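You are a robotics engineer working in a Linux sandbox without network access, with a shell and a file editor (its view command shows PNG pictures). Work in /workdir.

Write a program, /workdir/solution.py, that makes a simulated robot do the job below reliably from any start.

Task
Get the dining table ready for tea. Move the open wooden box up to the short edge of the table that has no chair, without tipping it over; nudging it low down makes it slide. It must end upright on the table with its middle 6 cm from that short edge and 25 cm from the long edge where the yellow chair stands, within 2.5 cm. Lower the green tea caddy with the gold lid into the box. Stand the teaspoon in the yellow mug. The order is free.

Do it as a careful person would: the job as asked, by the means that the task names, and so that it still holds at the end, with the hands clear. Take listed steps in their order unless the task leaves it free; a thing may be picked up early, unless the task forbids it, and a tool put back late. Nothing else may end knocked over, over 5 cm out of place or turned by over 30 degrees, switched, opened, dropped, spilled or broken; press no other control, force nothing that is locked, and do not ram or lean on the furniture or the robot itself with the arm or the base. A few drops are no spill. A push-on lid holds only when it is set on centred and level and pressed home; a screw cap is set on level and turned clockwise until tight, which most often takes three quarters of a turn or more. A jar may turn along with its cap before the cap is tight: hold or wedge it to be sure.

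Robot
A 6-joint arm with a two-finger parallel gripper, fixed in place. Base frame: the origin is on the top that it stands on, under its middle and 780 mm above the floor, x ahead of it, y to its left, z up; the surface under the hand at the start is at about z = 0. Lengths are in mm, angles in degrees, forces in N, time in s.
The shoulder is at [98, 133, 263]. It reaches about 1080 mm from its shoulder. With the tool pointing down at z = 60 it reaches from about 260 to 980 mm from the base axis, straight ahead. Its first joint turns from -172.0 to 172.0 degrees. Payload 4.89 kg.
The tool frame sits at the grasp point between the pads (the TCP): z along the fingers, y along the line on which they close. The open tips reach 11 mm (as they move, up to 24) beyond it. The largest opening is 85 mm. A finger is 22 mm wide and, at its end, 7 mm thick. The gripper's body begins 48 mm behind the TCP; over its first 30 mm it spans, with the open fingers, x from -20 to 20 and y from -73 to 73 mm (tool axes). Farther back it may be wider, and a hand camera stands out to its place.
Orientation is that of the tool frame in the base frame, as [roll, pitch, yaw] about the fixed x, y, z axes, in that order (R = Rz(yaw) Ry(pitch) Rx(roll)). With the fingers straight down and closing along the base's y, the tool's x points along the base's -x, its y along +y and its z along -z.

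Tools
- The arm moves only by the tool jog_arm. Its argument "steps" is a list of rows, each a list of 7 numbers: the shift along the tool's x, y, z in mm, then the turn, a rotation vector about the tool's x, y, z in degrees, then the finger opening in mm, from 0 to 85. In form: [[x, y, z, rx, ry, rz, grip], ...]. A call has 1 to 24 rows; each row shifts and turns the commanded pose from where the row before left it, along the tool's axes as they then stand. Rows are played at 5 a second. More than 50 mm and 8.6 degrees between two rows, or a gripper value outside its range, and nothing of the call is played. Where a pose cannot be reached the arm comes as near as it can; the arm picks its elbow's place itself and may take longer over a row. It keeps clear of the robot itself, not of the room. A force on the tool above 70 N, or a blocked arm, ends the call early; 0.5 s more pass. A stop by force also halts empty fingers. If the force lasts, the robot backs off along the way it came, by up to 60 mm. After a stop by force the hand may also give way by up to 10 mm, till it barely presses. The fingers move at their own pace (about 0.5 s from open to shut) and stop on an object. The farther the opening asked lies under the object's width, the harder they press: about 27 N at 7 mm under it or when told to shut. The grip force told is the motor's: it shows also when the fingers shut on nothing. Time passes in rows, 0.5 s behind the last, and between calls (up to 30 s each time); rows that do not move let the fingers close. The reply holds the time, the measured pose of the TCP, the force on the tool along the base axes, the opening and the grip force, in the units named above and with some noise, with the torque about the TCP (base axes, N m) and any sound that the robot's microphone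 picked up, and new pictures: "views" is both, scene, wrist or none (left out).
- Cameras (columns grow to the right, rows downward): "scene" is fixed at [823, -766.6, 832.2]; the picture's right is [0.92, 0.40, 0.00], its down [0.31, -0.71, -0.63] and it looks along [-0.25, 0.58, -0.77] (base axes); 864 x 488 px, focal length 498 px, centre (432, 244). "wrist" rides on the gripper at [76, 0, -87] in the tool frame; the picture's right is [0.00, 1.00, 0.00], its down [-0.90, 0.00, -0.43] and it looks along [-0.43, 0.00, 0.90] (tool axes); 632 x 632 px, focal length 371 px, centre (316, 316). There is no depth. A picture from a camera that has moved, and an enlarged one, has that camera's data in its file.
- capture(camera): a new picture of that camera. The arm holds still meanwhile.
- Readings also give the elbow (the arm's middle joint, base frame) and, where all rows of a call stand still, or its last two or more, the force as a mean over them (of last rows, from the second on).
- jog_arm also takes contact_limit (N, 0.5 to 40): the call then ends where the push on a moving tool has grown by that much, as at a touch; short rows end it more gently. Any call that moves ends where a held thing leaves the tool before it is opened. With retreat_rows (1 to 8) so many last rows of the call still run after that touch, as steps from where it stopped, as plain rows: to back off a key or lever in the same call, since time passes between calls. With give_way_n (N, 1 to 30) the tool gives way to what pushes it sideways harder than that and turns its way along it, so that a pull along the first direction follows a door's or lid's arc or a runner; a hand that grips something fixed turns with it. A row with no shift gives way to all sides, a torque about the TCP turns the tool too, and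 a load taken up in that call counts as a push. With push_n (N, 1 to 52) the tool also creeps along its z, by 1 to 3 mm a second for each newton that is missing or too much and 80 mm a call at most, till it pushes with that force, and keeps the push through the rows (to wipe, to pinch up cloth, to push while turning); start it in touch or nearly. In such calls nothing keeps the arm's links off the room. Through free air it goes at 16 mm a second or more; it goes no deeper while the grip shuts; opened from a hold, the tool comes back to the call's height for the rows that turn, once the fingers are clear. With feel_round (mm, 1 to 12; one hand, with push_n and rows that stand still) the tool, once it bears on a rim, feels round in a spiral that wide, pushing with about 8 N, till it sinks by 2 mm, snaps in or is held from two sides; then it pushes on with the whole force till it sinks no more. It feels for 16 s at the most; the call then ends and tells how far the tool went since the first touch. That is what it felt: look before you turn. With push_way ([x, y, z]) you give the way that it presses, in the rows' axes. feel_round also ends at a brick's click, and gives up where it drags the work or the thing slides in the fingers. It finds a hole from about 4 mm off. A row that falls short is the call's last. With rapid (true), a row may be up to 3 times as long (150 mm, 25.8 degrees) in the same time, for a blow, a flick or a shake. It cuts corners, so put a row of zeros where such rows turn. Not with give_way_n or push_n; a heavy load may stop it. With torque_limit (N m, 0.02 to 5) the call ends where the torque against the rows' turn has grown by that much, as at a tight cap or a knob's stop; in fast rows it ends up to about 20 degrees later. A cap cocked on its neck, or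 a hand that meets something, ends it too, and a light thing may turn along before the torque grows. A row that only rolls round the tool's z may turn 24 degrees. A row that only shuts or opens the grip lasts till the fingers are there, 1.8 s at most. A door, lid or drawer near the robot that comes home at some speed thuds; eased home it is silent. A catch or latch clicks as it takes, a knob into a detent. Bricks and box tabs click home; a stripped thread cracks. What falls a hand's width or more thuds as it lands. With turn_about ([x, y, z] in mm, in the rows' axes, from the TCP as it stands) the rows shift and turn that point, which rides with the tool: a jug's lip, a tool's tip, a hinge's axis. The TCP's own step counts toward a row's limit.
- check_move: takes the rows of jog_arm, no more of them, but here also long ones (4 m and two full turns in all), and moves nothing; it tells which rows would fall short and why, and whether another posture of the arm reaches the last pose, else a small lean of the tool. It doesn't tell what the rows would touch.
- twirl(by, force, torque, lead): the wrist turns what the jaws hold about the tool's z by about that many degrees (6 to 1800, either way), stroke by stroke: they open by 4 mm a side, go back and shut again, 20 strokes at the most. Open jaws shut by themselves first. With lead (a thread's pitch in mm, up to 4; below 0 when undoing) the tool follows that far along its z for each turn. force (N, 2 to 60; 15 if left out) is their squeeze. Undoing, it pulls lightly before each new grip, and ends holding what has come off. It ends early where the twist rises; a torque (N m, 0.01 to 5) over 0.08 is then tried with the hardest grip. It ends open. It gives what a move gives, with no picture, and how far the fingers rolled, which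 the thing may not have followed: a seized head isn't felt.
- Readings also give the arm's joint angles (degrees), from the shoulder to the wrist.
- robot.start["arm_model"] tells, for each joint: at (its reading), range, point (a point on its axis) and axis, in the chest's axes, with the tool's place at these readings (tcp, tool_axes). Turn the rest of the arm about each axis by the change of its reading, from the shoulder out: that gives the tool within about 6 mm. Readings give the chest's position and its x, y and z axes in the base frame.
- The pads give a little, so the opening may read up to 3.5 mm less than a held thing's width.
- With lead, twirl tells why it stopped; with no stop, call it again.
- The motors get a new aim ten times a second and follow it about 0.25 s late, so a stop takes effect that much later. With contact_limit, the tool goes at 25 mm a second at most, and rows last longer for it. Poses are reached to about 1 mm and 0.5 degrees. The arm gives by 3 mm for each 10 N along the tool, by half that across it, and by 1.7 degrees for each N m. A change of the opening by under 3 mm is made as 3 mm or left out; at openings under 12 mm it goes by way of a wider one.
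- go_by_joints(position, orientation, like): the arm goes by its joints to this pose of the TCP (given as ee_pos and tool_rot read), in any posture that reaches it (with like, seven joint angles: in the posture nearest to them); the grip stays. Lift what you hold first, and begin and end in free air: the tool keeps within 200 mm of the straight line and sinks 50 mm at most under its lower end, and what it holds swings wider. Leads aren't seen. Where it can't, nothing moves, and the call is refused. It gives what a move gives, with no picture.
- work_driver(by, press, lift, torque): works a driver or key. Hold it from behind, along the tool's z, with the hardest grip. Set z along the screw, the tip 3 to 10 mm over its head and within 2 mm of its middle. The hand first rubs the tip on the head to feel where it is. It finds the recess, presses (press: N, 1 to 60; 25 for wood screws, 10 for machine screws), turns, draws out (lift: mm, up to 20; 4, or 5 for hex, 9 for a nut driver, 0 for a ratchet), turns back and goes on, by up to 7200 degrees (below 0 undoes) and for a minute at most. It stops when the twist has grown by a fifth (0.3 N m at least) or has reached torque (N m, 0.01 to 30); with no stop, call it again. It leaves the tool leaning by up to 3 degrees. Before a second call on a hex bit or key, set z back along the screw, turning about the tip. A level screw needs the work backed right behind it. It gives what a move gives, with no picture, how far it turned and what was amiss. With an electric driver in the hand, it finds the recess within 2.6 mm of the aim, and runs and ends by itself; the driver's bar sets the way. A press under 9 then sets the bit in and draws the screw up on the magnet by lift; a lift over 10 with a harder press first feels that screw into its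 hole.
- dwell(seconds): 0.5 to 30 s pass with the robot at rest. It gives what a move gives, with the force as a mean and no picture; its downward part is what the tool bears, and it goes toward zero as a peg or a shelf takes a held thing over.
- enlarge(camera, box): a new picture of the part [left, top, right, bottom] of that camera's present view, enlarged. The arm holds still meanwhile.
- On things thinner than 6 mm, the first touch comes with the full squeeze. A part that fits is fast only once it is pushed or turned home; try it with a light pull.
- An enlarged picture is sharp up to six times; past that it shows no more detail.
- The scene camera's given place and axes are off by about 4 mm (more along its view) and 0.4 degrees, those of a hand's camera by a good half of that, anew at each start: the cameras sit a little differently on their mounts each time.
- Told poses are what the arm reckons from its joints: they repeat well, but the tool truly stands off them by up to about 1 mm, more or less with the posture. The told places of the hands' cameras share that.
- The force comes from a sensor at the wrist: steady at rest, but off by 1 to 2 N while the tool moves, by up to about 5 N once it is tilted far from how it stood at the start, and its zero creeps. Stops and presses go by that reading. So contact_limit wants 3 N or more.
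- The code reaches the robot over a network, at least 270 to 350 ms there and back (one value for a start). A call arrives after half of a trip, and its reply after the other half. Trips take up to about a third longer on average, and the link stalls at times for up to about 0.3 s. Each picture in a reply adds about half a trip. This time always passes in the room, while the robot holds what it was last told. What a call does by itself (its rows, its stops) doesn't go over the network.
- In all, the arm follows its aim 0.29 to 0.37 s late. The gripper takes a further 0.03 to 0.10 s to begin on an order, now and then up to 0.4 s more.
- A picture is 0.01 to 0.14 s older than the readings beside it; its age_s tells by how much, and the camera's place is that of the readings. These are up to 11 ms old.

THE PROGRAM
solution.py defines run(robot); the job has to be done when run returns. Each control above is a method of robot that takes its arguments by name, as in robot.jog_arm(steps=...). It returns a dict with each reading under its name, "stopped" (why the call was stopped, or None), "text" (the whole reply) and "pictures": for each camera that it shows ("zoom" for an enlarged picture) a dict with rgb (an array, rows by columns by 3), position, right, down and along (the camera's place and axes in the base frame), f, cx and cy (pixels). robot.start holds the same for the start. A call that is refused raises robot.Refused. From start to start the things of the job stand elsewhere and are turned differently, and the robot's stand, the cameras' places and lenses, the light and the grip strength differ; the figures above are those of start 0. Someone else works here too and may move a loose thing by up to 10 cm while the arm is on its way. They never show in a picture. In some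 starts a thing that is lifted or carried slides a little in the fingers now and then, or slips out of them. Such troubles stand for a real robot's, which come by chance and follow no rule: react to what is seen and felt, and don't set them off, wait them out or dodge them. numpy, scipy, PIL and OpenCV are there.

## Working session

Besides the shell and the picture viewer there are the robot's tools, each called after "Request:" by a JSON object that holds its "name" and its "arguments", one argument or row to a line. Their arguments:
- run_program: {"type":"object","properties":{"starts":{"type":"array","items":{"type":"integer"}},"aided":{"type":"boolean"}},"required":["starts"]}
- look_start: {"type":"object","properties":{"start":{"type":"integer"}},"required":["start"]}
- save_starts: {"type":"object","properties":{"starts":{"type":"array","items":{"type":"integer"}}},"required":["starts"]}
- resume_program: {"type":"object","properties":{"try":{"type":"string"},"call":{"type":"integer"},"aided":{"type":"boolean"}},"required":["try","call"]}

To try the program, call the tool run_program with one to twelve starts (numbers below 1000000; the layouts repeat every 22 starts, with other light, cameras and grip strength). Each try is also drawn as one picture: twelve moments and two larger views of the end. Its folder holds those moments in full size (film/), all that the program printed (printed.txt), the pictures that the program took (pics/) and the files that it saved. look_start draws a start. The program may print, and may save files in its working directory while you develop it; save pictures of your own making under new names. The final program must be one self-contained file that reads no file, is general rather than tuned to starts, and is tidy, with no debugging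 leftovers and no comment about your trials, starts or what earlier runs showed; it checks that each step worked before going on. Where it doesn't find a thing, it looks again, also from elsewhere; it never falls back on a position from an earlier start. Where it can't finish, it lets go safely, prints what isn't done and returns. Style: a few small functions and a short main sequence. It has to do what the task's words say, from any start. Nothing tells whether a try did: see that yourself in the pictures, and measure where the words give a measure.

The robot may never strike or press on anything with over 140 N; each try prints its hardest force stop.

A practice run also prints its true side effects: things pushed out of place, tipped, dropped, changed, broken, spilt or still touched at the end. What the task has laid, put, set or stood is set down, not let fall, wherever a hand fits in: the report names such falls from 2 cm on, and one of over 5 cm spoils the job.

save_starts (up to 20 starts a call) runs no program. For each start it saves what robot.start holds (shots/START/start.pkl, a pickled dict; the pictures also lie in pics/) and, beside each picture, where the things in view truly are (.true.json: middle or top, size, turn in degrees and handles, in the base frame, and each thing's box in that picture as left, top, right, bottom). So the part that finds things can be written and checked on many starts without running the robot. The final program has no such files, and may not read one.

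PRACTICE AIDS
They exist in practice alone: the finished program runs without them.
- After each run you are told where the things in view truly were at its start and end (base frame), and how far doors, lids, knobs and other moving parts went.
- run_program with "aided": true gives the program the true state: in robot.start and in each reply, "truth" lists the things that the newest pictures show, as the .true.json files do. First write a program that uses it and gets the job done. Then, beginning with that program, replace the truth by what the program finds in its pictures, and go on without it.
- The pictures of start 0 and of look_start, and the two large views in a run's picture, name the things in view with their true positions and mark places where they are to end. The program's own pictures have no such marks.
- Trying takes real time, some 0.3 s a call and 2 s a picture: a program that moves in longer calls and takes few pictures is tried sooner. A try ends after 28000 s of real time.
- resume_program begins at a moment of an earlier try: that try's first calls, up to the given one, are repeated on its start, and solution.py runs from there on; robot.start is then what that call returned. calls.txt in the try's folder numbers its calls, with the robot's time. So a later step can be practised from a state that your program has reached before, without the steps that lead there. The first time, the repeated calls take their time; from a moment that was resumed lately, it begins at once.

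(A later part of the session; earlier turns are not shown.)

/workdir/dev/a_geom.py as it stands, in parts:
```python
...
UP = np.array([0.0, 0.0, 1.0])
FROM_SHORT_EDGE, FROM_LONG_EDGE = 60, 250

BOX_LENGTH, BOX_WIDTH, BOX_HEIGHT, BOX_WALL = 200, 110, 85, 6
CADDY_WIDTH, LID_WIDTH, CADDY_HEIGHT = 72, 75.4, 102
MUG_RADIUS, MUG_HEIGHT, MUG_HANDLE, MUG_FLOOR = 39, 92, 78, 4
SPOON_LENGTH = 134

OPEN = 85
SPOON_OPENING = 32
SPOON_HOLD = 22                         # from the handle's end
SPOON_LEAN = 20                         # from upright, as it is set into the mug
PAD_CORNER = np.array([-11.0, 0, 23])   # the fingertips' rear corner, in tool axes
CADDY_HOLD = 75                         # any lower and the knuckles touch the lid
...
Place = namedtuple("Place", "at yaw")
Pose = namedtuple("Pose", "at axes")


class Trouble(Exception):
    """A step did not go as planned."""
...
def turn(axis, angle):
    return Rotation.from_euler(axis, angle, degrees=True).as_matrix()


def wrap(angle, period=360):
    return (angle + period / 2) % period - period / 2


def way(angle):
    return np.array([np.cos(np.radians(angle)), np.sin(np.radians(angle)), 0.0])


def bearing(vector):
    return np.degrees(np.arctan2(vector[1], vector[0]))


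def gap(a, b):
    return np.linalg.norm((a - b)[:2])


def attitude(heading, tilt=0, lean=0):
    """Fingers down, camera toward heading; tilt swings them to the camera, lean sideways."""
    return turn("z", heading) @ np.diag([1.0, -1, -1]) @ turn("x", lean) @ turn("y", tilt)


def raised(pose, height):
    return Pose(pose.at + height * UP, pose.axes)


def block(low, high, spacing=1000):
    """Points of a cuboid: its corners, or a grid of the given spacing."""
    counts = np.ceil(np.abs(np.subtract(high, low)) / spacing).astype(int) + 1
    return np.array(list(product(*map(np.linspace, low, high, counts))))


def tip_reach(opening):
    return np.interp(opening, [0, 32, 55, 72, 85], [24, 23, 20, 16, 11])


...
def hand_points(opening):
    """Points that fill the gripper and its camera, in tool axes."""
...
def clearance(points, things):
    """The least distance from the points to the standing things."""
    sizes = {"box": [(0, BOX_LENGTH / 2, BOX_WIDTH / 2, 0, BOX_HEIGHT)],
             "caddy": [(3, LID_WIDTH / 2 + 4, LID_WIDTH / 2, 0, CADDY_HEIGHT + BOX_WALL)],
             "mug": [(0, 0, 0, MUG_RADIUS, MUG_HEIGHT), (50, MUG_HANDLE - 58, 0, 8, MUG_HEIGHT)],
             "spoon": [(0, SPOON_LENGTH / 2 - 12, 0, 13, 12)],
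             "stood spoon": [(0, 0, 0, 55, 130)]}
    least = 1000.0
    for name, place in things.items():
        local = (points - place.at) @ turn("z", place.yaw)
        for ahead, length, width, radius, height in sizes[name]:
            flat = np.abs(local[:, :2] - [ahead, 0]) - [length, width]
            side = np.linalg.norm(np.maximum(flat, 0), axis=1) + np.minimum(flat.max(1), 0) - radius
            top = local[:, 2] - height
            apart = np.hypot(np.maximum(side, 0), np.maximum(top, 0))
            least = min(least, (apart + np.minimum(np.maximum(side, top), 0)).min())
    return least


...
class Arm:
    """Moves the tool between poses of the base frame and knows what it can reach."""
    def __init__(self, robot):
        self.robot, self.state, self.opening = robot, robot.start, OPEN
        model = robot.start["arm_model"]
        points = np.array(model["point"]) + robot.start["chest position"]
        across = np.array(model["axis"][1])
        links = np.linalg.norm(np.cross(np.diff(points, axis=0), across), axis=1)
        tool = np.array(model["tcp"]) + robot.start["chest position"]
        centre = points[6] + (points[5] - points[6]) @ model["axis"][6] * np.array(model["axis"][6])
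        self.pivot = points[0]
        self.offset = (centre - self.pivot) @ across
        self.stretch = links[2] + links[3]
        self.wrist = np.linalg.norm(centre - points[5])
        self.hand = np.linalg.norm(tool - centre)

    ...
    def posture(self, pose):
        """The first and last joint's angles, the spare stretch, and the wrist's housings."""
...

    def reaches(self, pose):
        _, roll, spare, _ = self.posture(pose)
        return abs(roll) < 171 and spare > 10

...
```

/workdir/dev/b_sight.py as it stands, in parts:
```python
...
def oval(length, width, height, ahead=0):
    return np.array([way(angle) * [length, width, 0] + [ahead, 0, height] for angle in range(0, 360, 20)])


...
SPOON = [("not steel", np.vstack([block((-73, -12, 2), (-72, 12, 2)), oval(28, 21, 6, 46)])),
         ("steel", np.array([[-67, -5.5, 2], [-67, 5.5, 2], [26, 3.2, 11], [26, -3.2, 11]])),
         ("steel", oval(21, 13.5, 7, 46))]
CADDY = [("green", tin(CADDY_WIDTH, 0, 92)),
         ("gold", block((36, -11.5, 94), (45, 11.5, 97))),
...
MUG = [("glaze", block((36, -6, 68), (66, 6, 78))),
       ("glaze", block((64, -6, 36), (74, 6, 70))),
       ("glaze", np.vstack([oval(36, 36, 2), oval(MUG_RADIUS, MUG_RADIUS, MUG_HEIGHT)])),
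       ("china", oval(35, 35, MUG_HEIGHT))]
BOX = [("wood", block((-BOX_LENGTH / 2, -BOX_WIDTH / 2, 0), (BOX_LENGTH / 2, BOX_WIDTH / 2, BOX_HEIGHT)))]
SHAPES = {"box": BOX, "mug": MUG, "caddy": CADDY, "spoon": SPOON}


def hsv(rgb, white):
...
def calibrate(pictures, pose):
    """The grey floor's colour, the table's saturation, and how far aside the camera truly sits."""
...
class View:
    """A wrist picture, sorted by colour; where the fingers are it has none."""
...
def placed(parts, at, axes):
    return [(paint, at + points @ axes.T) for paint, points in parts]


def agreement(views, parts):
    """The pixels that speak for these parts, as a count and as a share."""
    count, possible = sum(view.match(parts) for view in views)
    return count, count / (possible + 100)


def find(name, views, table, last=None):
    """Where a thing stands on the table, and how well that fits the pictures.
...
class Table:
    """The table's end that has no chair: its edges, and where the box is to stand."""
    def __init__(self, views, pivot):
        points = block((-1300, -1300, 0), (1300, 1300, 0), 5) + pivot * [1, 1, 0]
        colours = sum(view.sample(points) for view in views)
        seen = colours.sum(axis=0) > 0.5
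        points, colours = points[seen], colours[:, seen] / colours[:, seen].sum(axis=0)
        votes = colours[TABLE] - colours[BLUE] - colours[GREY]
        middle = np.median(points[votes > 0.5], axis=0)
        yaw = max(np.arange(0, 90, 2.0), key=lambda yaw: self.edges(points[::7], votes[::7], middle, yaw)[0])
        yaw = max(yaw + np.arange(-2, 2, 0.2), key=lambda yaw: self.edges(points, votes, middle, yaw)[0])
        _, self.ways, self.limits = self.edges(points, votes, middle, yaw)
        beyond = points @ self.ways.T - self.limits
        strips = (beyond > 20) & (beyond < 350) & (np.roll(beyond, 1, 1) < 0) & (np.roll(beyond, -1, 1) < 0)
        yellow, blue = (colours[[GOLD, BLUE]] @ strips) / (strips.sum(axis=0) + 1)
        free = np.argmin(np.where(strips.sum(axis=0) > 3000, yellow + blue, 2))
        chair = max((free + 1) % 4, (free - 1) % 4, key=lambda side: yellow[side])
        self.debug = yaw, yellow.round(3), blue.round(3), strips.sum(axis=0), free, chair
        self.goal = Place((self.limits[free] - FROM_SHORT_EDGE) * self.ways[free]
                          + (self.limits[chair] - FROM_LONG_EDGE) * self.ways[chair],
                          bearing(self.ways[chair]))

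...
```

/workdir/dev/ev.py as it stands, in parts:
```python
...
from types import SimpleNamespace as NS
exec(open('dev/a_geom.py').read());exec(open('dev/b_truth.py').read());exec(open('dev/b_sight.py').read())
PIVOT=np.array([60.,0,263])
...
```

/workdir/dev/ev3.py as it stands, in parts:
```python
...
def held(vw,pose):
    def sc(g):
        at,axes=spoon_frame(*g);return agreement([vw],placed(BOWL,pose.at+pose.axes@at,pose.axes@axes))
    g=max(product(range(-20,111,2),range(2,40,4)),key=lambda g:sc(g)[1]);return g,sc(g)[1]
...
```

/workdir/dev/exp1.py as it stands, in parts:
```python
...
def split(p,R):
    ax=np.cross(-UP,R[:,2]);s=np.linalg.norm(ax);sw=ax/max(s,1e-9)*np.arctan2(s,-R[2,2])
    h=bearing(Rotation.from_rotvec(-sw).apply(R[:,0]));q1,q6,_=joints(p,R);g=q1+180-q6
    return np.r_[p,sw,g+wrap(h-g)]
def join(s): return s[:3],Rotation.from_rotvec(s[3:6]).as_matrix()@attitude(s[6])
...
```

View /tmp/m.png

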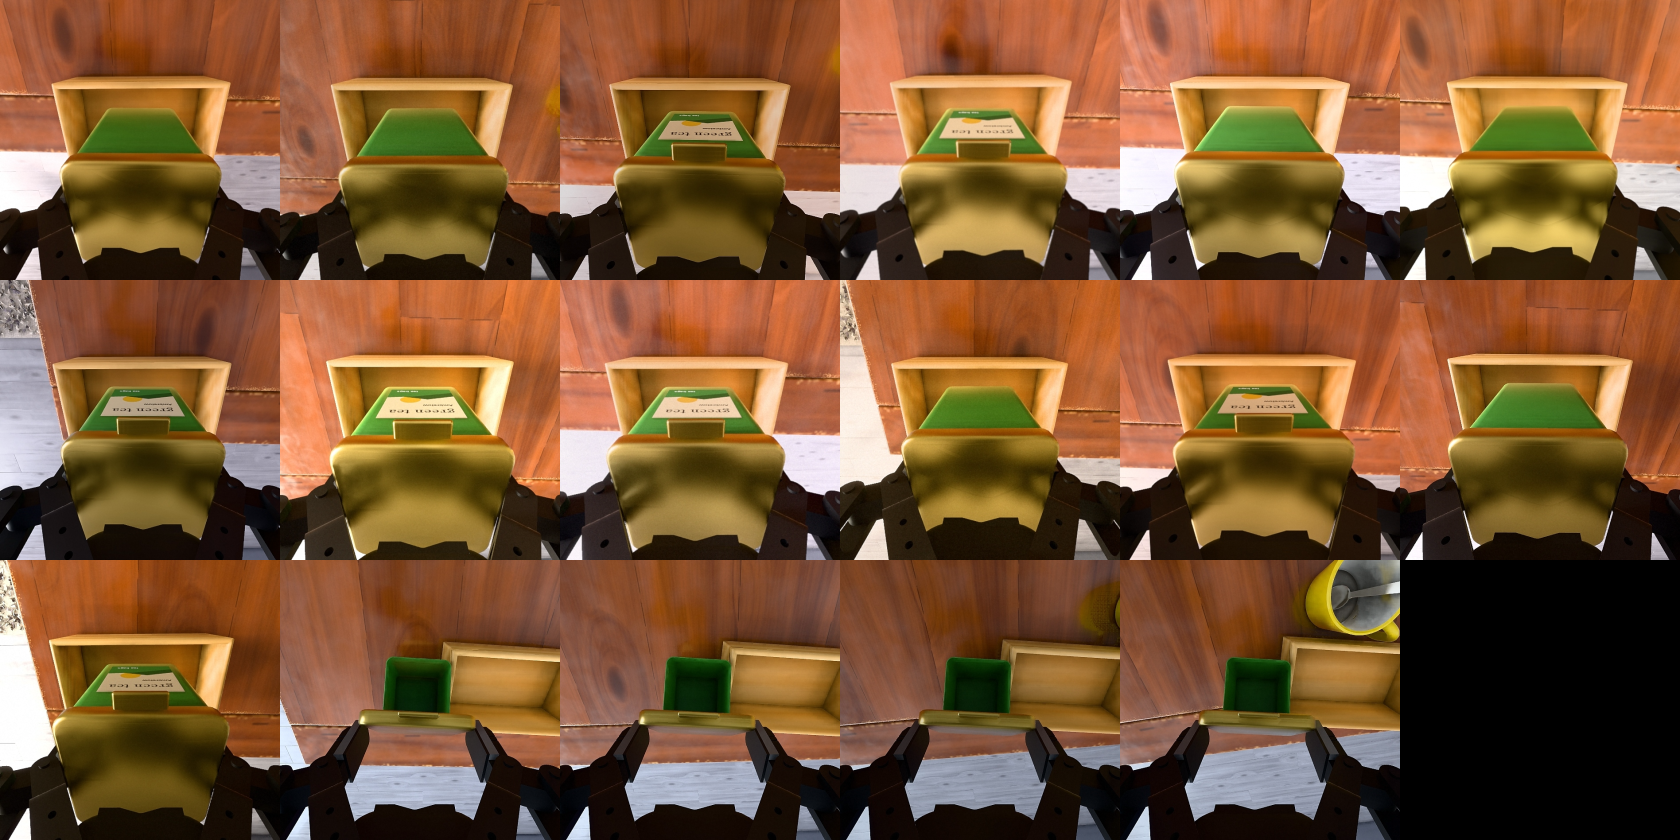

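```bash
cd /workdir; python3 - <<'E'
s=open('dev/a_geom.py').read()
s=s.replace("FROM_SHORT_EDGE, FROM_LONG_EDGE = 60, 250\n","FROM_SHORT_EDGE, FROM_LONG_EDGE = 56, 255   # the aim: 60 and 250 are asked, within 25\n")
i=s.index("    def reaches(");
s=s[:i]+'''    def leeway(self, pose):
        """How far a pose is from the limits of the arm's stretch and of its last joint."""
        _, roll, spare, _ = self.posture(pose)
        return min(spare - 7, 2 * (171 - abs(roll)))

    def room(self, poses, opening, things, load=()):
        """How far hand, wrist and load stay off the things at these poses; < 0: no way."""
        leeway = min(map(self.leeway, poses))
        points = np.vstack([hand_points(opening), np.reshape(load, (-1, 3))])
        hand = np.vstack([pose.at + points @ pose.axes.T for pose in poses])
        housings = np.vstack([self.posture(pose)[3] for pose in poses])
        return min(5 * leeway, clearance(hand, things), clearance(housings, things) - 55,
                   housings[:, 2].min() - 55)

    def unwound(self, pose):
        """Place, swing from upright and heading, the last counted as the wrist winds it."""
        axis = np.cross(pose.axes[:, 2], UP)
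        sine = np.linalg.norm(axis)
        swing = axis / max(sine, 1e-9) * np.arctan2(sine, -pose.axes[2, 2])
        heading = bearing(Rotation.from_rotvec(-swing).apply(pose.axes[:, 0]))
        first, roll, _, _ = self.posture(pose)
        wound = first + 180 - roll
        return np.r_[pose.at, swing, wound + wrap(heading - wound)]

    def path(self, start, end, step=45):
        """Poses on the straight way, near enough to each other to be rows."""
        first = self.unwound(start)
        change = self.unwound(end) - first
        angle = np.hypot(np.degrees(np.linalg.norm(change[3:6])), change[6])
        count = int(max(np.linalg.norm(change[:3]) / step, angle / 7.5)) + 1
        states = first + np.linspace(0, 1, count + 1)[:, None] * change
        return [Pose(s[:3], Rotation.from_rotvec(s[3:6]).as_matrix() @ attitude(s[6])) for s in states]

    def play(self, poses, **options):
        """Send the poses as rows; tell whether the robot stopped them."""
        rows = [[*(a.axes.T @ (b.at - a.at)),
                 *Rotation.from_matrix(a.axes.T @ b.axes).as_rotvec(degrees=True), self.opening]
                for a, b in zip(poses, poses[1:] + poses[-1:])]
        for first in range(0, len(rows), 24):
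            steps = np.array(rows[first:first + 24], float).tolist()
            self.state = self.robot.jog_arm(steps=steps, **options)
            if self.held and self.width < self.held.width - 4:
                name, self.held = self.held.name, None
                raise Trouble(f"the {name} slipped out of the fingers")
            if self.state["stopped"]:
                return True
        return False

    def move(self, *stops, step=45):
        """Go through free air by way of these poses."""
        poses = [self.pose]
        for stop in stops:
            poses += self.path(poses[-1], stop, min(step, 25 if self.held else 45))[1:]
        if self.play(poses):
            raise Trouble(f"the arm was stopped ({self.state['stopped']})")
        if np.linalg.norm(self.pose.at - stops[-1].at) > 8:
            raise Trouble("the arm fell short of its aim")

    def feel(self, end, force=5, step=8):
        """Go slowly toward a pose; tell whether the tool met something on the way."""
        return self.play(self.path(self.pose, end, step), contact_limit=force)

    def at_height(self, pose, height):
        """The pose raised to a height, and drawn in toward the base if it takes that."""
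        inward = way(bearing(self.pivot - pose.at))
        top = raised(pose, max(0, height - pose.at[2]))
        options = [Pose(top.at + back * inward, pose.axes) for back in range(0, 100, 5)]
        return next((option for option in options if self.leeway(option) > -2), top)

    def travel(self, end, things):
        """Go up, across and down to a pose, no higher than it takes to clear the things."""
        load, best = self.held.points if self.held else (), None
        for height in range(0, 400, 20):
            tops = [self.at_height(pose, height) for pose in (self.pose, end)]
            room = self.room(self.path(*tops, 25), self.opening, things, load)
            if best is None or room > best[0] + 1:
                best = room, tops
            if room >= 18:
                break
        if best[0] < -15:
            raise Trouble("there is no free way for the arm")
        self.move(*best[1], end)

    def grip(self, opening):
        if opening > self.opening:
            self.held = None
        self.opening = opening
        self.play([self.pose] * 2)
'''
s=s.replace("self.robot, self.state, self.opening = robot, robot.start, OPEN","self.robot, self.state, self.opening, self.held = robot, robot.start, OPEN, None")
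s=s.replace('Pose = namedtuple("Pose", "at axes")\n','Pose = namedtuple("Pose", "at axes")\n# A thing in the fingers: its outline in tool axes, and the place and pose that it was taken from.\nHeld = namedtuple("Held", "name width points place pose")\n')
s=s.replace('''             "mug": [(0, 0, 0, MUG_RADIUS, MUG_HEIGHT), (50, MUG_HANDLE - 58, 0, 8, MUG_HEIGHT)],
             "spoon": [(0, SPOON_LENGTH / 2 - 12, 0, 13, 12)],
             "stood spoon": [(0, 0, 0, 55, 130)]}''','''             "mug": [(0, 0, 0, MUG_RADIUS, MUG_HEIGHT), (50, MUG_HANDLE - 58, 0, 8, MUG_HEIGHT)],
             "spoon": [(0, SPOON_LENGTH / 2 - 12, 0, 13, 12)],
             "stood spoon": [(0, 0, 0, 55, 130)]}''')
open('dev/a_geom.py','w').write(s)
s=open('dev/b_sight.py').read()
s=s.replace("        self.debug = yaw, yellow.round(3), blue.round(3), strips.sum(axis=0), free, chair\n","")
open('dev/b_sight.py','w').write(s)
E
cat > dev/b_eyes.py <<'E'


def spoon_in_hand(tilt, hold=SPOON_HOLD):
    """The held spoon's middle and axes, in tool axes."""
    axes = attitude(0, tilt).T
    return Pose(PAD_CORNER + (SPOON_LENGTH / 2 - hold) * axes[:, 0], axes)


def spoon_in_mug(view, mug):
    """How well the picture shows a handle that leans out over the mug's rim."""
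    def handle(half_width, out, up):
        return np.vstack([block((33, -half_width, MUG_HEIGHT), (33, half_width, MUG_HEIGHT)),
                          block((out, -half_width, up), (out, half_width, up))])

    itself = placed([("any", points * [1.08, 1.08, 1]) for _, points in MUG], mug.at, turn("z", mug.yaw))
    return max(agreement([view], placed([("not steel", handle(12, out + 4, up + 4)), ("steel", handle(4, out, up))],
                                        mug.at, turn("z", yaw)) + itself)[1]
               for yaw in range(0, 360, 3) for out, up in ((45, 114), (48, 122)))


class Eyes:
    """Looks with the wrist camera and keeps the places of the things."""

    def __init__(self, robot, arm):
        self.robot, self.arm = robot, arm
        self.things, self.calibration, self.table = {}, None, None

    def shoot(self):
        return self.robot.capture(camera="wrist")["pictures"]["wrist"], self.arm.pose, self.arm.width

    def look(self):
        """A new view; it also shows whether a held caddy still sits in the fingers as it should."""
        view, pose = View(*self.shoot(), self.calibration), self.arm.pose
        if self.arm.held and self.arm.held.name == "caddy":
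            fits = [agreement([view], placed(CADDY, pose.at - CADDY_HOLD * UP, turn("z", yaw)))[1]
                    for yaw in bearing(pose.axes[:, 0]) + np.array([0, 180])]
            if max(fits) < 0.3:
                raise Trouble("the caddy has slid in the fingers")
        return view

    def sweep(self, radius, bearings):
        """Views from an arc high over the table."""
        shots = []
        for angle in bearings[::1 if bearing(self.arm.pose.at) < 0 else -1]:
            at = self.arm.pivot * [1, 1, 0] + radius * way(angle) + 520 * UP
            self.arm.travel(Pose(at, attitude(angle + 180)), self.things)
            shots.append(self.shoot())
        self.calibration = self.calibration or calibrate([shot[0] for shot in shots], self.arm.pose)
        return [View(*shot, self.calibration) for shot in shots]

    def survey(self):
        """Find the table and the things on it; for what is missing, look again from elsewhere."""
        found = {name: place for name, place in self.things.items() if name == "stood spoon"}
        self.arm.grip(OPEN)
        for radius, widest in ((560, 70), (660, 80), (400, 90)):
            views = self.sweep(radius, np.linspace(-widest, widest, 5 if widest == 70 else 6))
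            self.table = self.table or Table(views, self.arm.pivot)
            for name in SHAPES.keys() - found.keys():
                place, fit = find(name, views, self.table)
                if fit > LEAST_FIT[name]:
                    found[name] = place
            if len({name.split()[-1] for name in found}) == 4:
                break
        self.things = found

    def inspect(self, name):
        """Find a thing anew from close above it."""
        if name not in self.things:
            raise Trouble(f"the {name} is nowhere to be seen")
        at = self.things[name].at
        headings = bearing(self.arm.pivot - at) + np.array([0, 45, -45, 90, -90, 135, -135])
        poses = [Pose(at - ahead * way(heading) + 260 * UP, attitude(heading))
                 for ahead in (30, -20, -70, -140) for heading in headings]
        if not self.arm.held:
            self.arm.grip(OPEN)
        self.arm.travel(next((pose for pose in poses if self.arm.leeway(pose) > 5), poses[-7]), self.things)
        view = self.look()
        place, fit = find(name, [view], self.table)
        if fit < LEAST_FIT[name]:
            raise Trouble(f"the {name} is not where it was")
        self.things[name] = place
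        if name == "mug":
            self.things.pop("stood spoon", None)
            if spoon_in_mug(view, place) > 0.2:
                self.things["stood spoon"] = place

    def stayed(self, name, tolerance):
        """Tell from where the hand is whether a thing has stayed, and correct its place."""
        place, fit = find(name, [self.look()], self.table, self.things[name])
        if fit < 0.2 or gap(place.at, self.things[name].at) > tolerance:
            return False
        self.things[name] = place
        return True

    def held_spoon(self, tilt):
        """The tool's tilt against the held spoon and the hold on it, as its bowl shows them."""
        view, pose = self.look(), self.arm.pose

        def fit(grip):
            at, axes = spoon_in_hand(*grip)
            return agreement([view], placed(BOWL, pose.at + pose.axes @ at, pose.axes @ axes))[1]

        grip = max(product(np.arange(tilt - 10, 110, 2), range(2, 32, 4)), key=fit)
        return grip if fit(grip) > max(0.5, fit((tilt, SPOON_HOLD)) + 0.1) else (tilt, SPOON_HOLD)
E
python3 - <<'E'
s=open('/workdir/dev/b_sight.py').read()
s=s.replace('''SHAPES = {"box": BOX, "mug": MUG, "caddy": CADDY, "spoon": SPOON}
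''','''SHAPES = {"box": BOX, "mug": MUG, "caddy": CADDY, "spoon": SPOON}
LEAST_FIT = {"box": 0.45, "mug": 0.55, "caddy": 0.45, "spoon": 0.3}
''').replace('''CADDY = [("green"''','''BOWL = [("not steel", oval(28, 21, 6, 46)), SPOON[-1]]
CADDY = [("green"''')
open('/workdir/dev/b_sight.py','w').write(s)
E
cat > dev/c_task.py <<'E'


# ---------------------------------------------------------------- handling

def others(things, *names):
    return {name: place for name, place in things.items() if name not in names}


def approach(arm, eyes, name, plan, hover, low):
    """Come down to just over a pose planned on a thing, which may get moved meanwhile.

    The plan is a function that gives the pose and anything else; its last result is returned.
    """
    trusted = False
    for _ in range(5):
        arm.travel(raised(plan()[0], hover), eyes.things)
        if eyes.stayed(name, 15) or trusted:
            result = plan()
            arm.travel(raised(result[0], hover), eyes.things)
            if not arm.feel(raised(result[0], low), force=4) and (eyes.stayed(name, 7) or trusted):
                return result
            arm.move(raised(result[0], hover))
        before = eyes.things[name]
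        eyes.inspect(name)
        trusted = gap(before.at, eyes.things[name].at) < 5
    raise Trouble(f"the way to the {name} is blocked")


def take(arm, eyes, name, opening, widths, points):
    """Shut the fingers on a thing and make sure that it is between them."""
    arm.grip(opening)
    if not widths[0] < arm.width < widths[1]:
        raise Trouble(f"the fingers did not get the {name}")
    arm.held = Held(name, arm.width, points, eyes.things.pop(name), arm.pose)


def let_go(arm, eyes):
    """Set what is held back down where it was taken, and raise the open hand."""
    if arm.held:
        _, _, _, place, pose = arm.held
        arm.travel(raised(pose, 120), eyes.things)
        arm.feel(raised(pose, -5), force=4, step=5)
    arm.grip(min(OPEN, max(arm.opening, arm.width + 20)))
    arm.move(arm.at_height(arm.pose, 200))


# ---------------------------------------------------------------- the spoon

def spoon_points(*grip):
    """Points along the held spoon in tool axes, from the handle's end to the tip."""
    at, axes = spoon_in_hand(*grip)
    return at + block((-SPOON_LENGTH / 2, 0, 5), (SPOON_LENGTH / 2, 0, 5), 20) @ axes.T


def plan_spoon_grip(arm, things):
    """A pinch near the handle's end, and its tilt: toward the bowl as far as there is room."""
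    spoon, options = things["spoon"], []
    hold = spoon.at - (SPOON_LENGTH / 2 - SPOON_HOLD) * way(spoon.yaw)
    for tilt, askew in product((30, 20, 10, 0, -10), (0, 6, -6, 12, -12)):
        axes = attitude(spoon.yaw + askew, tilt)
        pose = Pose(hold - axes @ PAD_CORNER, axes)
        room = arm.room([raised(pose, h) for h in (0, 40, 80, 120)], SPOON_OPENING, others(things, "spoon"))
        if room > 4:
            options.append((min(room, 20) + 0.3 * tilt - 0.7 * abs(askew), pose, tilt))
    if not options:
        raise Trouble("there is no room to pinch the spoon")
    return max(options, key=lambda option: option[0])[1:]


def plan_spoon_stand(arm, things, tilt, hold):
    """The pose that stands the held spoon on the mug's floor, and the way that it leans."""
    mug, tip, options = things["mug"], spoon_points(tilt, hold)[-1], []
    for aside in range(-120, 121, 20):
        heading = bearing(arm.pivot - mug.at) + aside
        axes = attitude(heading, tilt + SPOON_LEAN - 90)
        pose = Pose(mug.at + 12 * way(heading) + MUG_FLOOR * UP - axes @ tip, axes)
        room = arm.room([pose, raised(pose, OVER_MUG)], SPOON_OPENING, others(things, "mug"))
        if room > 2:
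            options.append((min(room, 40) - 0.05 * abs(aside), pose, heading + 180))
    if not options:
        raise Trouble("there is no room at the mug")
    return max(options, key=lambda option: option[0])[1:]


def pick_spoon(arm, eyes):
    """Pinch the spoon off the table; return the tool's tilt against it."""
    arm.grip(SPOON_OPENING)
    pose, tilt = approach(arm, eyes, "spoon", lambda: plan_spoon_grip(arm, eyes.things), 110, 14)
    if not arm.feel(raised(pose, -6), force=4, step=2) or arm.pose.at[2] > pose.at[2] + 9:
        raise Trouble("the fingertips did not find the table")
    arm.move(raised(arm.pose, 1))
    take(arm, eyes, "spoon", 0, (4, 18), spoon_points(tilt))
    arm.move(raised(arm.pose, 40), step=15)
    return tilt


def stand_spoon(arm, eyes):
    """Take the spoon by its handle and set it down in the mug, bowl first."""
    if "spoon" not in eyes.things:
        raise Trouble("the spoon is nowhere to be seen")
    eyes.inspect("mug")
    tilt = pick_spoon(arm, eyes)
    pose, lean = plan_spoon_stand(arm, eyes.things, tilt, SPOON_HOLD)
    arm.travel(Pose(pose.at + OVER_MUG * UP - 130 * way(lean), pose.axes), eyes.things)
    grip = eyes.held_spoon(tilt)
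    arm.held = arm.held._replace(points=spoon_points(*grip))
    pose, _ = approach(arm, eyes, "mug", lambda: plan_spoon_stand(arm, eyes.things, *grip), OVER_MUG, 30)
    if not arm.feel(raised(pose, -20), force=3, step=2):
        raise Trouble("the spoon did not come to stand on the mug's floor")
    arm.grip(SPOON_OPENING)
    eyes.things["stood spoon"] = eyes.things["mug"]
    back = Pose(arm.pose.at - 50 * arm.pose.axes[:, 2], arm.pose.axes)
    arm.move(back, arm.at_height(back, back.at[2] + 50), step=20)
    eyes.inspect("mug")
    if not spoon_stands(eyes):
        raise Trouble("the spoon does not show in the mug")


# ---------------------------------------------------------------- the caddy

def plan_upright(arm, place, height, things):
    """Of the two upright poses over a place, half a turn apart, the better one."""
    options = []
    for heading in (place.yaw, place.yaw + 180):
        pose = Pose(place.at + height * UP, attitude(heading))
        room = arm.room([raised(pose, h) for h in (0, 30, 60, OVER_BOX)], OPEN, things)
        if room > 1:
            options.append((min(room, 15) - 0.01 * abs(arm.posture(pose)[1]), pose))
    if not options:
        raise Trouble("the caddy cannot be handled there")
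    return max(options, key=lambda option: option[0])[1:]


def plan_caddy_grip(arm, things):
    """The pose that takes the caddy by the two sides that have neither tab nor hinge."""
    return plan_upright(arm, things["caddy"], CADDY_HOLD, others(things, "caddy"))


def plan_caddy_drop(arm, things):
    """The pose that stands the caddy amid the box, the fingers toward its ends."""
    middle = Place(things["box"].at, things["box"].yaw + 90)
    return plan_upright(arm, middle, CADDY_HOLD + BOX_WALL, others(things, "box", "caddy"))


def pick_caddy(arm, eyes):
    eyes.inspect("caddy")
    approach(arm, eyes, "caddy", lambda: plan_caddy_grip(arm, eyes.things), 65, 0)
    take(arm, eyes, "caddy", 60, (68, 80), block((-38, -38, 0), (38, 38, CADDY_HOLD), 20))
    arm.move(raised(arm.pose, OVER_BOX), step=15)
    eyes.look()


def lower_caddy(arm, eyes):
    """Lower the caddy into the box until it stands on the box's floor."""
    eyes.inspect("box")
    plan_caddy_drop(arm, eyes.things)
    pick_caddy(arm, eyes)
    pose, = approach(arm, eyes, "box", lambda: plan_caddy_drop(arm, eyes.things), OVER_BOX, 35)
    if not arm.feel(raised(pose, -10), step=3):
        raise Trouble("the caddy did not come to stand on the box's floor")
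    arm.grip(OPEN)
    eyes.things["caddy"] = Place(pose.at * [1, 1, 0], eyes.things["box"].yaw + 90)
    arm.move(raised(arm.pose, 70), step=15)
    eyes.inspect("caddy")
    if not caddy_is_in(eyes):
        raise Trouble("the caddy does not show in the box")


# ---------------------------------------------------------------- the box

def plan_push(arm, box, goal, side, things):
    """Two fingertips low on one wall, pushing the box level with its goal.

    Returns the push's merit, its first and last pose, and the box's new place.
    """
    heading = box.yaw + side
    most = abs((goal.at - box.at) @ way(heading)) / 8
    twist = np.clip(wrap(goal.yaw - box.yaw, 180), -most, most)
    distance = (goal.at - box.at) @ way(heading + twist)
    after = Place(box.at + distance * way(heading + twist / 2), box.yaw + twist)
    depth = BOX_WIDTH / 2 if side % 180 else BOX_LENGTH / 2
    outline = block((-BOX_LENGTH / 2, -BOX_WIDTH / 2, 5), (BOX_LENGTH / 2, BOX_WIDTH / 2, 5), 15)
    swept = np.vstack([at + outline @ turn("z", box.yaw).T for at in np.linspace(box.at, after.at, 12)])

    def behind(place, lean, back):
        ahead = way(place.yaw + side)
        axes = attitude(place.yaw + side + 180, -15, lean)
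        tips = axes @ [-11, 0, tip_reach(PUSH_OPENING)]
        lowest = (hand_points(PUSH_OPENING) @ axes[2]).min()
        return Pose(place.at - (depth + back) * ahead - tips * [1, 1, 0] + (12 - lowest) * UP, axes)

    options = []
    for lean in (0, 15, -15, 30, -30):
        first, last = behind(box, lean, 14), behind(after, lean, 0)
        poses = arm.path(first, last) + [raised(first, 60), raised(first, 110), raised(last, 110)]
        room = min(arm.room(poses, PUSH_OPENING, things), clearance(swept, things))
        options.append((min(room, 20) - 0.2 * abs(lean), first, last, after))
    return max(options, key=lambda option: option[0])


def choose_push(arm, eyes):
    """The first of the one or two pushes that take the box to its goal."""
    box, goal = eyes.things["box"], eyes.table.goal
    things = others(eyes.things, "box", "caddy" if caddy_is_in(eyes) else None)
    misses = {side: (goal.at - box.at) @ way(box.yaw + side) for side in (0, 180, 90, 270)}
    sides = [side for side, miss in misses.items() if miss >= min(5, max(misses.values()))]
    options = []
    for rank, side in enumerate(sides):
        push = plan_push(arm, box, goal, side, things)
        rest = [plan_push(arm, push[-1], goal, other, things)[0] for other in sides if other != side]
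        if push[0] > 0:
            options.append((min([push[0], *rest]) - 5 * rank, push[1:]))
    if not options:
        raise Trouble("there is no room to push the box")
    return max(options, key=lambda option: option[0])[1]


def slide_box(arm, eyes):
    """Nudge the box low down, along and then toward the short edge."""
    for _ in range(6):
        eyes.inspect("box")
        if box_is_there(eyes, 8):
            return
        arm.grip(PUSH_OPENING)
        _, last, after = approach(arm, eyes, "box", lambda: choose_push(arm, eyes), 110, 0)
        if arm.feel(last, force=15, step=15):
            raise Trouble("the box met something")
        clear = Pose(last.at + 14 * way(bearing(last.axes[:, 0])), last.axes)
        arm.move(clear, arm.at_height(clear, clear.at[2] + 110), step=25)
        if caddy_is_in(eyes):
            eyes.things["caddy"] = Place(after.at, after.yaw + 90)
        eyes.things["box"] = after


# ---------------------------------------------------------------- the job

def spoon_stands(eyes):
    return "stood spoon" in eyes.things and "spoon" not in eyes.things


def caddy_is_in(eyes):
    if not {"caddy", "box"} <= eyes.things.keys():
        return False
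    box = eyes.things["box"]
    along, across, _ = np.abs((eyes.things["caddy"].at - box.at) @ turn("z", box.yaw))
    return along < (BOX_LENGTH - CADDY_WIDTH) / 2 + 5 and across < (BOX_WIDTH - CADDY_WIDTH) / 2 + 5


def box_is_there(eyes, tolerance=14):
    return "box" in eyes.things and gap(eyes.things["box"].at, eyes.table.goal.at) < tolerance


STEPS = [("stand the teaspoon in the mug", stand_spoon, spoon_stands),
         ("lower the caddy into the box", lower_caddy, caddy_is_in),
         ("move the box to the table's edge", slide_box, box_is_there)]


def attempt(step, *arguments):
    """Run a step; tell whether it went through."""
    try:
        step(*arguments)
    except Trouble as trouble:
        print(f"Trouble: {trouble}.")
        return False
    return True


def run(robot):
    arm = Arm(robot)
    eyes = Eyes(robot, arm)
    eyes.survey()
    for _ in range(4):
        for _, step, is_done in STEPS:
            if not is_done(eyes) and not attempt(step, arm, eyes):
                attempt(let_go, arm, eyes)
                attempt(eyes.survey)
        attempt(eyes.survey)
        attempt(eyes.inspect, "mug")
        undone = [words for words, _, is_done in STEPS if not is_done(eyes)]
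        if not undone:
            break
    print("Not done: " + "; ".join(undone) if undone else "The table is ready for tea.")
E
python3 - <<'E'
s=open('/workdir/dev/a_geom.py').read()
s=s.replace("OPEN = 85\nSPOON_OPENING = 32\n","OPEN, PUSH_OPENING, SPOON_OPENING = 85, 60, 32\nOVER_MUG, OVER_BOX = MUG_HEIGHT + 25, BOX_HEIGHT + 20\n")
open('/workdir/dev/a_geom.py','w').write(s)
E
cat > dev/z_log.py <<'E'


import pickle, sys
_L = open('log.txt', 'w')
_n = [0]
_T = {}
def _log(*a): print(*a, file=_L, flush=True)
_shoot = Eyes.shoot
def _dev_shoot(self):
    r = self.robot.capture(camera='wrist'); _n[0] += 1
    if not _T: _T.update({t['name']: t for t in self.robot.start.get('truth', [])})
    _T.update({t['name']: t for t in r.get('truth', [])})
    pic = dict(r['pictures']['wrist']); rgb = pic.pop('rgb'); pic['png'] = cv2.imencode('.jpg', rgb, [1, 98])[1]
    f = sys._getframe(1); tags = []
    while f and f.f_code.co_name != 'run':
        tags.append(f.f_code.co_name + (' ' + str(f.f_locals['name']) if f.f_code.co_name in ('inspect', 'stayed') else '')); f = f.f_back
    tag = next((t for t in tags if t not in ('look', 'sweep')), '')
    pickle.dump(dict(pic=pic, truth=dict(_T), tag=tag, pose=tuple(self.arm.pose), width=self.arm.width, known={k: tuple(v) for k, v in self.things.items()}), open(f'v{_n[0]:02d}.pkl', 'wb'))
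    _log(f"v{_n[0]:02d}", '<'.join(t for t in tags if t not in ('look', 'sweep', 'attempt')), self.arm.state['clock'], self.arm.state['ee_pos'], self.arm.width)
    return r['pictures']['wrist'], self.arm.pose, self.arm.width
Eyes.shoot = _dev_shoot
def _wrap(owner, name, fmt):
    old = owner[name] if isinstance(owner, dict) else getattr(owner, name)
    def new(*a, **k):
        r = old(*a, **k); _log('    ', name, fmt(a, k, r)); return r
    if isinstance(owner, dict): owner[name] = new
    else: setattr(owner, name, new)
_wrap(globals(), 'find', lambda a, k, r: f"{a[0]} {r[0] and r[0].at[:2].round(1)} {r[0] and round(r[0].yaw, 1)} q{r[1]:.2f}")
_wrap(globals(), 'spoon_in_mug', lambda a, k, r: f"{r:.2f}")
_wrap(Eyes, 'held_spoon', lambda a, k, r: f"{a[1:]} -> {r}")
_wrap(Arm, 'feel', lambda a, k, r: f"{r} left {(a[0].pose.at - a[1].at).round(1)} F{a[0].state['contact_force']} w{a[0].width}")
_attempt = attempt
def attempt(step, *a):
    r = _attempt(step, *a); _log('==', step.__name__, r); return r
E
cat > build.sh <<'E'
cd /workdir; cat dev/a_geom.py dev/b_sight.py dev/b_eyes.py dev/c_task.py "$@" > solution.py; python3 -m pyflakes solution.py 2>/dev/null; python3 -c "import ast;ast.parse(open('solution.py').read())"; wc -l solution.py
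E
sh build.sh dev/z_log.py
```

```text
895 solution.py
```

Request:
{"name": "run_program", "arguments": {
  "starts": [1,7,15,21],
  "aided": true
}}

```text
start 1: the program ran to its end; ended at 677 s after 314 calls; force stops 0; side effects: none; picture: runs/015_start1/film.png
truly, at the start (base frame, mm): wooden tea box middle [588.0, -498.0, 43.0], turned -45.0 degrees; dining table top [258.0, 39.0, 0.0], turned -47.0 degrees; green tea caddy middle [308.0, -474.0, 48.0], turned 19.0 degrees; teaspoon middle [506.0, -344.0, 6.0], turned 75.0 degrees; yellow mug middle [777.0, -98.0, 46.0], turned -45.0 degrees; green tea caddy lid middle [308.0, -475.0, 100.0], turned to -0.0 degrees (shut 0.0, open 110.0)
truly, at the end (base frame, mm): wooden tea box middle [532.0, -586.0, 43.0], turned -47.0 degrees; dining table top [258.0, 39.0, 0.0], turned -47.0 degrees; green tea caddy middle [530.0, -585.0, 54.0], turned 43.0 degrees; teaspoon middle [782.0, -88.0, 65.0], turned 82.0 degrees; yellow mug middle [777.0, -98.0, 46.0], turned -45.0 degrees
truly, parts that move: green tea caddy lid turns from 0 (shut) to 110 (open) degrees: -0 at the start, -0 to 0.2 on the way, -0 at the end
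Trouble: there is no room at the mug.
Trouble: the spoon does not show in the mug.
Trouble: the arm fell short of its aim.
Trouble: the arm fell short of its aim.
Trouble: the spoon is nowhere to be seen.
Trouble: the arm fell short of its aim.
Trouble: the arm fell short of its aim.
Trouble: the spoon is nowhere to be seen.
Trouble: the arm fell short of its aim.
Trouble: the arm fell short of its aim.
Not done: stand the teaspoon in the mug

start 7: the program ran to its end; ended at 760 s after 369 calls; force stops 0; side effects: none; picture: runs/015_start7/film.png
truly, at the start (base frame, mm): wooden tea box middle [644.0, -526.0, 43.0], turned -45.0 degrees; dining table top [329.0, 39.0, 0.0], turned -46.0 degrees; green tea caddy middle [343.0, -549.0, 48.0], turned -86.0 degrees; teaspoon middle [733.0, -288.0, 6.0], turned -17.0 degrees; yellow mug middle [848.0, -98.0, 46.0], turned -45.0 degrees; green tea caddy lid middle [343.0, -550.0, 100.0], turned to -0.0 degrees (shut 0.0, open 110.0)
truly, at the end (base frame, mm): wooden tea box middle [600.0, -579.0, 43.0], turned -46.0 degrees; dining table top [329.0, 39.0, 0.0], turned -46.0 degrees; green tea caddy middle [409.0, -531.0, 48.0], turned -76.0 degrees; teaspoon middle [853.0, -87.0, 65.0], turned 83.0 degrees; yellow mug middle [848.0, -98.0, 46.0], turned -45.0 degrees
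truly, parts that move: green tea caddy lid turns from 0 (shut) to 110 (open) degrees: -0 at the start, -0 to 58.7 on the way, 53.2 at the end
Trouble: the spoon does not show in the mug.
Trouble: the arm fell short of its aim.
Trouble: the caddy has slid in the fingers.
Trouble: the arm fell short of its aim.
Trouble: the arm fell short of its aim.
Trouble: the caddy is nowhere to be seen.
Trouble: the arm fell short of its aim.
Trouble: the arm fell short of its aim.
Trouble: the caddy is nowhere to be seen.
Trouble: the arm fell short of its aim.
Trouble: the arm fell short of its aim.
Trouble: the spoon is nowhere to be seen.
Trouble: the arm fell short of its aim.
Trouble: the caddy is nowhere to be seen.
Trouble: the arm fell short of its aim.
Trouble: the arm fell short of its aim.
Not done: lower the caddy into the box

start 15: the program ran to its end; ended at 634 s after 269 calls; force stops 0; side effects: none; picture: runs/015_start15/film.png
truly, at the start (base frame, mm): wooden tea box middle [539.0, -153.0, 43.0], turned -45.0 degrees; dining table top [329.0, 110.0, 0.0], turned -46.0 degrees; green tea caddy middle [292.0, -472.0, 48.0], turned -76.0 degrees; teaspoon middle [853.0, -306.0, 6.0], turned -49.0 degrees; yellow mug middle [848.0, -27.0, 46.0], turned -45.0 degrees; green tea caddy lid middle [291.0, -473.0, 100.0], turned to -0.0 degrees (shut 0.0, open 110.0)
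truly, at the end (base frame, mm): wooden tea box middle [605.0, -513.0, 43.0], turned -46.0 degrees; dining table top [329.0, 110.0, 0.0], turned -46.0 degrees; green tea caddy middle [608.0, -511.0, 54.0], turned 43.0 degrees; teaspoon middle [854.0, -16.0, 66.0], turned 81.0 degrees; yellow mug middle [848.0, -27.0, 46.0], turned -45.0 degrees
truly, parts that move: green tea caddy lid turns from 0 (shut) to 110 (open) degrees: -0 at the start, -0 to 0.7 on the way, -0 at the end
Trouble: the spoon did not come to stand on the mug's floor.
Trouble: the spoon did not come to stand on the mug's floor.
Trouble: the spoon is nowhere to be seen.
Trouble: the arm fell short of its aim.
Trouble: the arm fell short of its aim.
Not done: stand the teaspoon in the mug

start 21: the program ran to its end; ended at 637 s after 301 calls; force stops 0; side effects: none; picture: runs/015_start21/film.png
truly, at the start (base frame, mm): wooden tea box middle [857.0, -436.0, 43.0], turned -45.0 degrees; dining table top [400.0, 39.0, 0.0], turned -47.0 degrees; green tea caddy middle [361.0, -571.0, 48.0], turned -121.0 degrees; teaspoon middle [761.0, -260.0, 6.0], turned 101.0 degrees; yellow mug middle [918.0, -98.0, 46.0], turned -45.0 degrees; green tea caddy lid middle [361.0, -570.0, 100.0], turned to -0.0 degrees (shut 0.0, open 110.0)
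truly, at the end (base frame, mm): wooden tea box middle [689.0, -598.0, 43.0], turned -46.0 degrees; dining table top [400.0, 39.0, 0.0], turned -47.0 degrees; green tea caddy middle [691.0, -596.0, 54.0], turned -136.0 degrees; teaspoon middle [924.0, -86.0, 65.0], turned 83.0 degrees; yellow mug middle [918.0, -98.0, 46.0], turned -45.0 degrees
truly, parts that move: green tea caddy lid turns from 0 (shut) to 110 (open) degrees: -0 at the start, -0 to 0.2 on the way, -0 at the end
Trouble: the fingertips did not find the table.
Trouble: the caddy cannot be handled there.
Trouble: there is no room to push the box.
Trouble: there is no room to push the box.
Trouble: there is no room to push the box.
Trouble: the spoon is nowhere to be seen.
Trouble: the arm fell short of its aim.
Trouble: there is no room to push the box.
Trouble: the arm fell short of its aim.
Trouble: the arm fell short of its aim.
Not done: move the box to the table's edge
```

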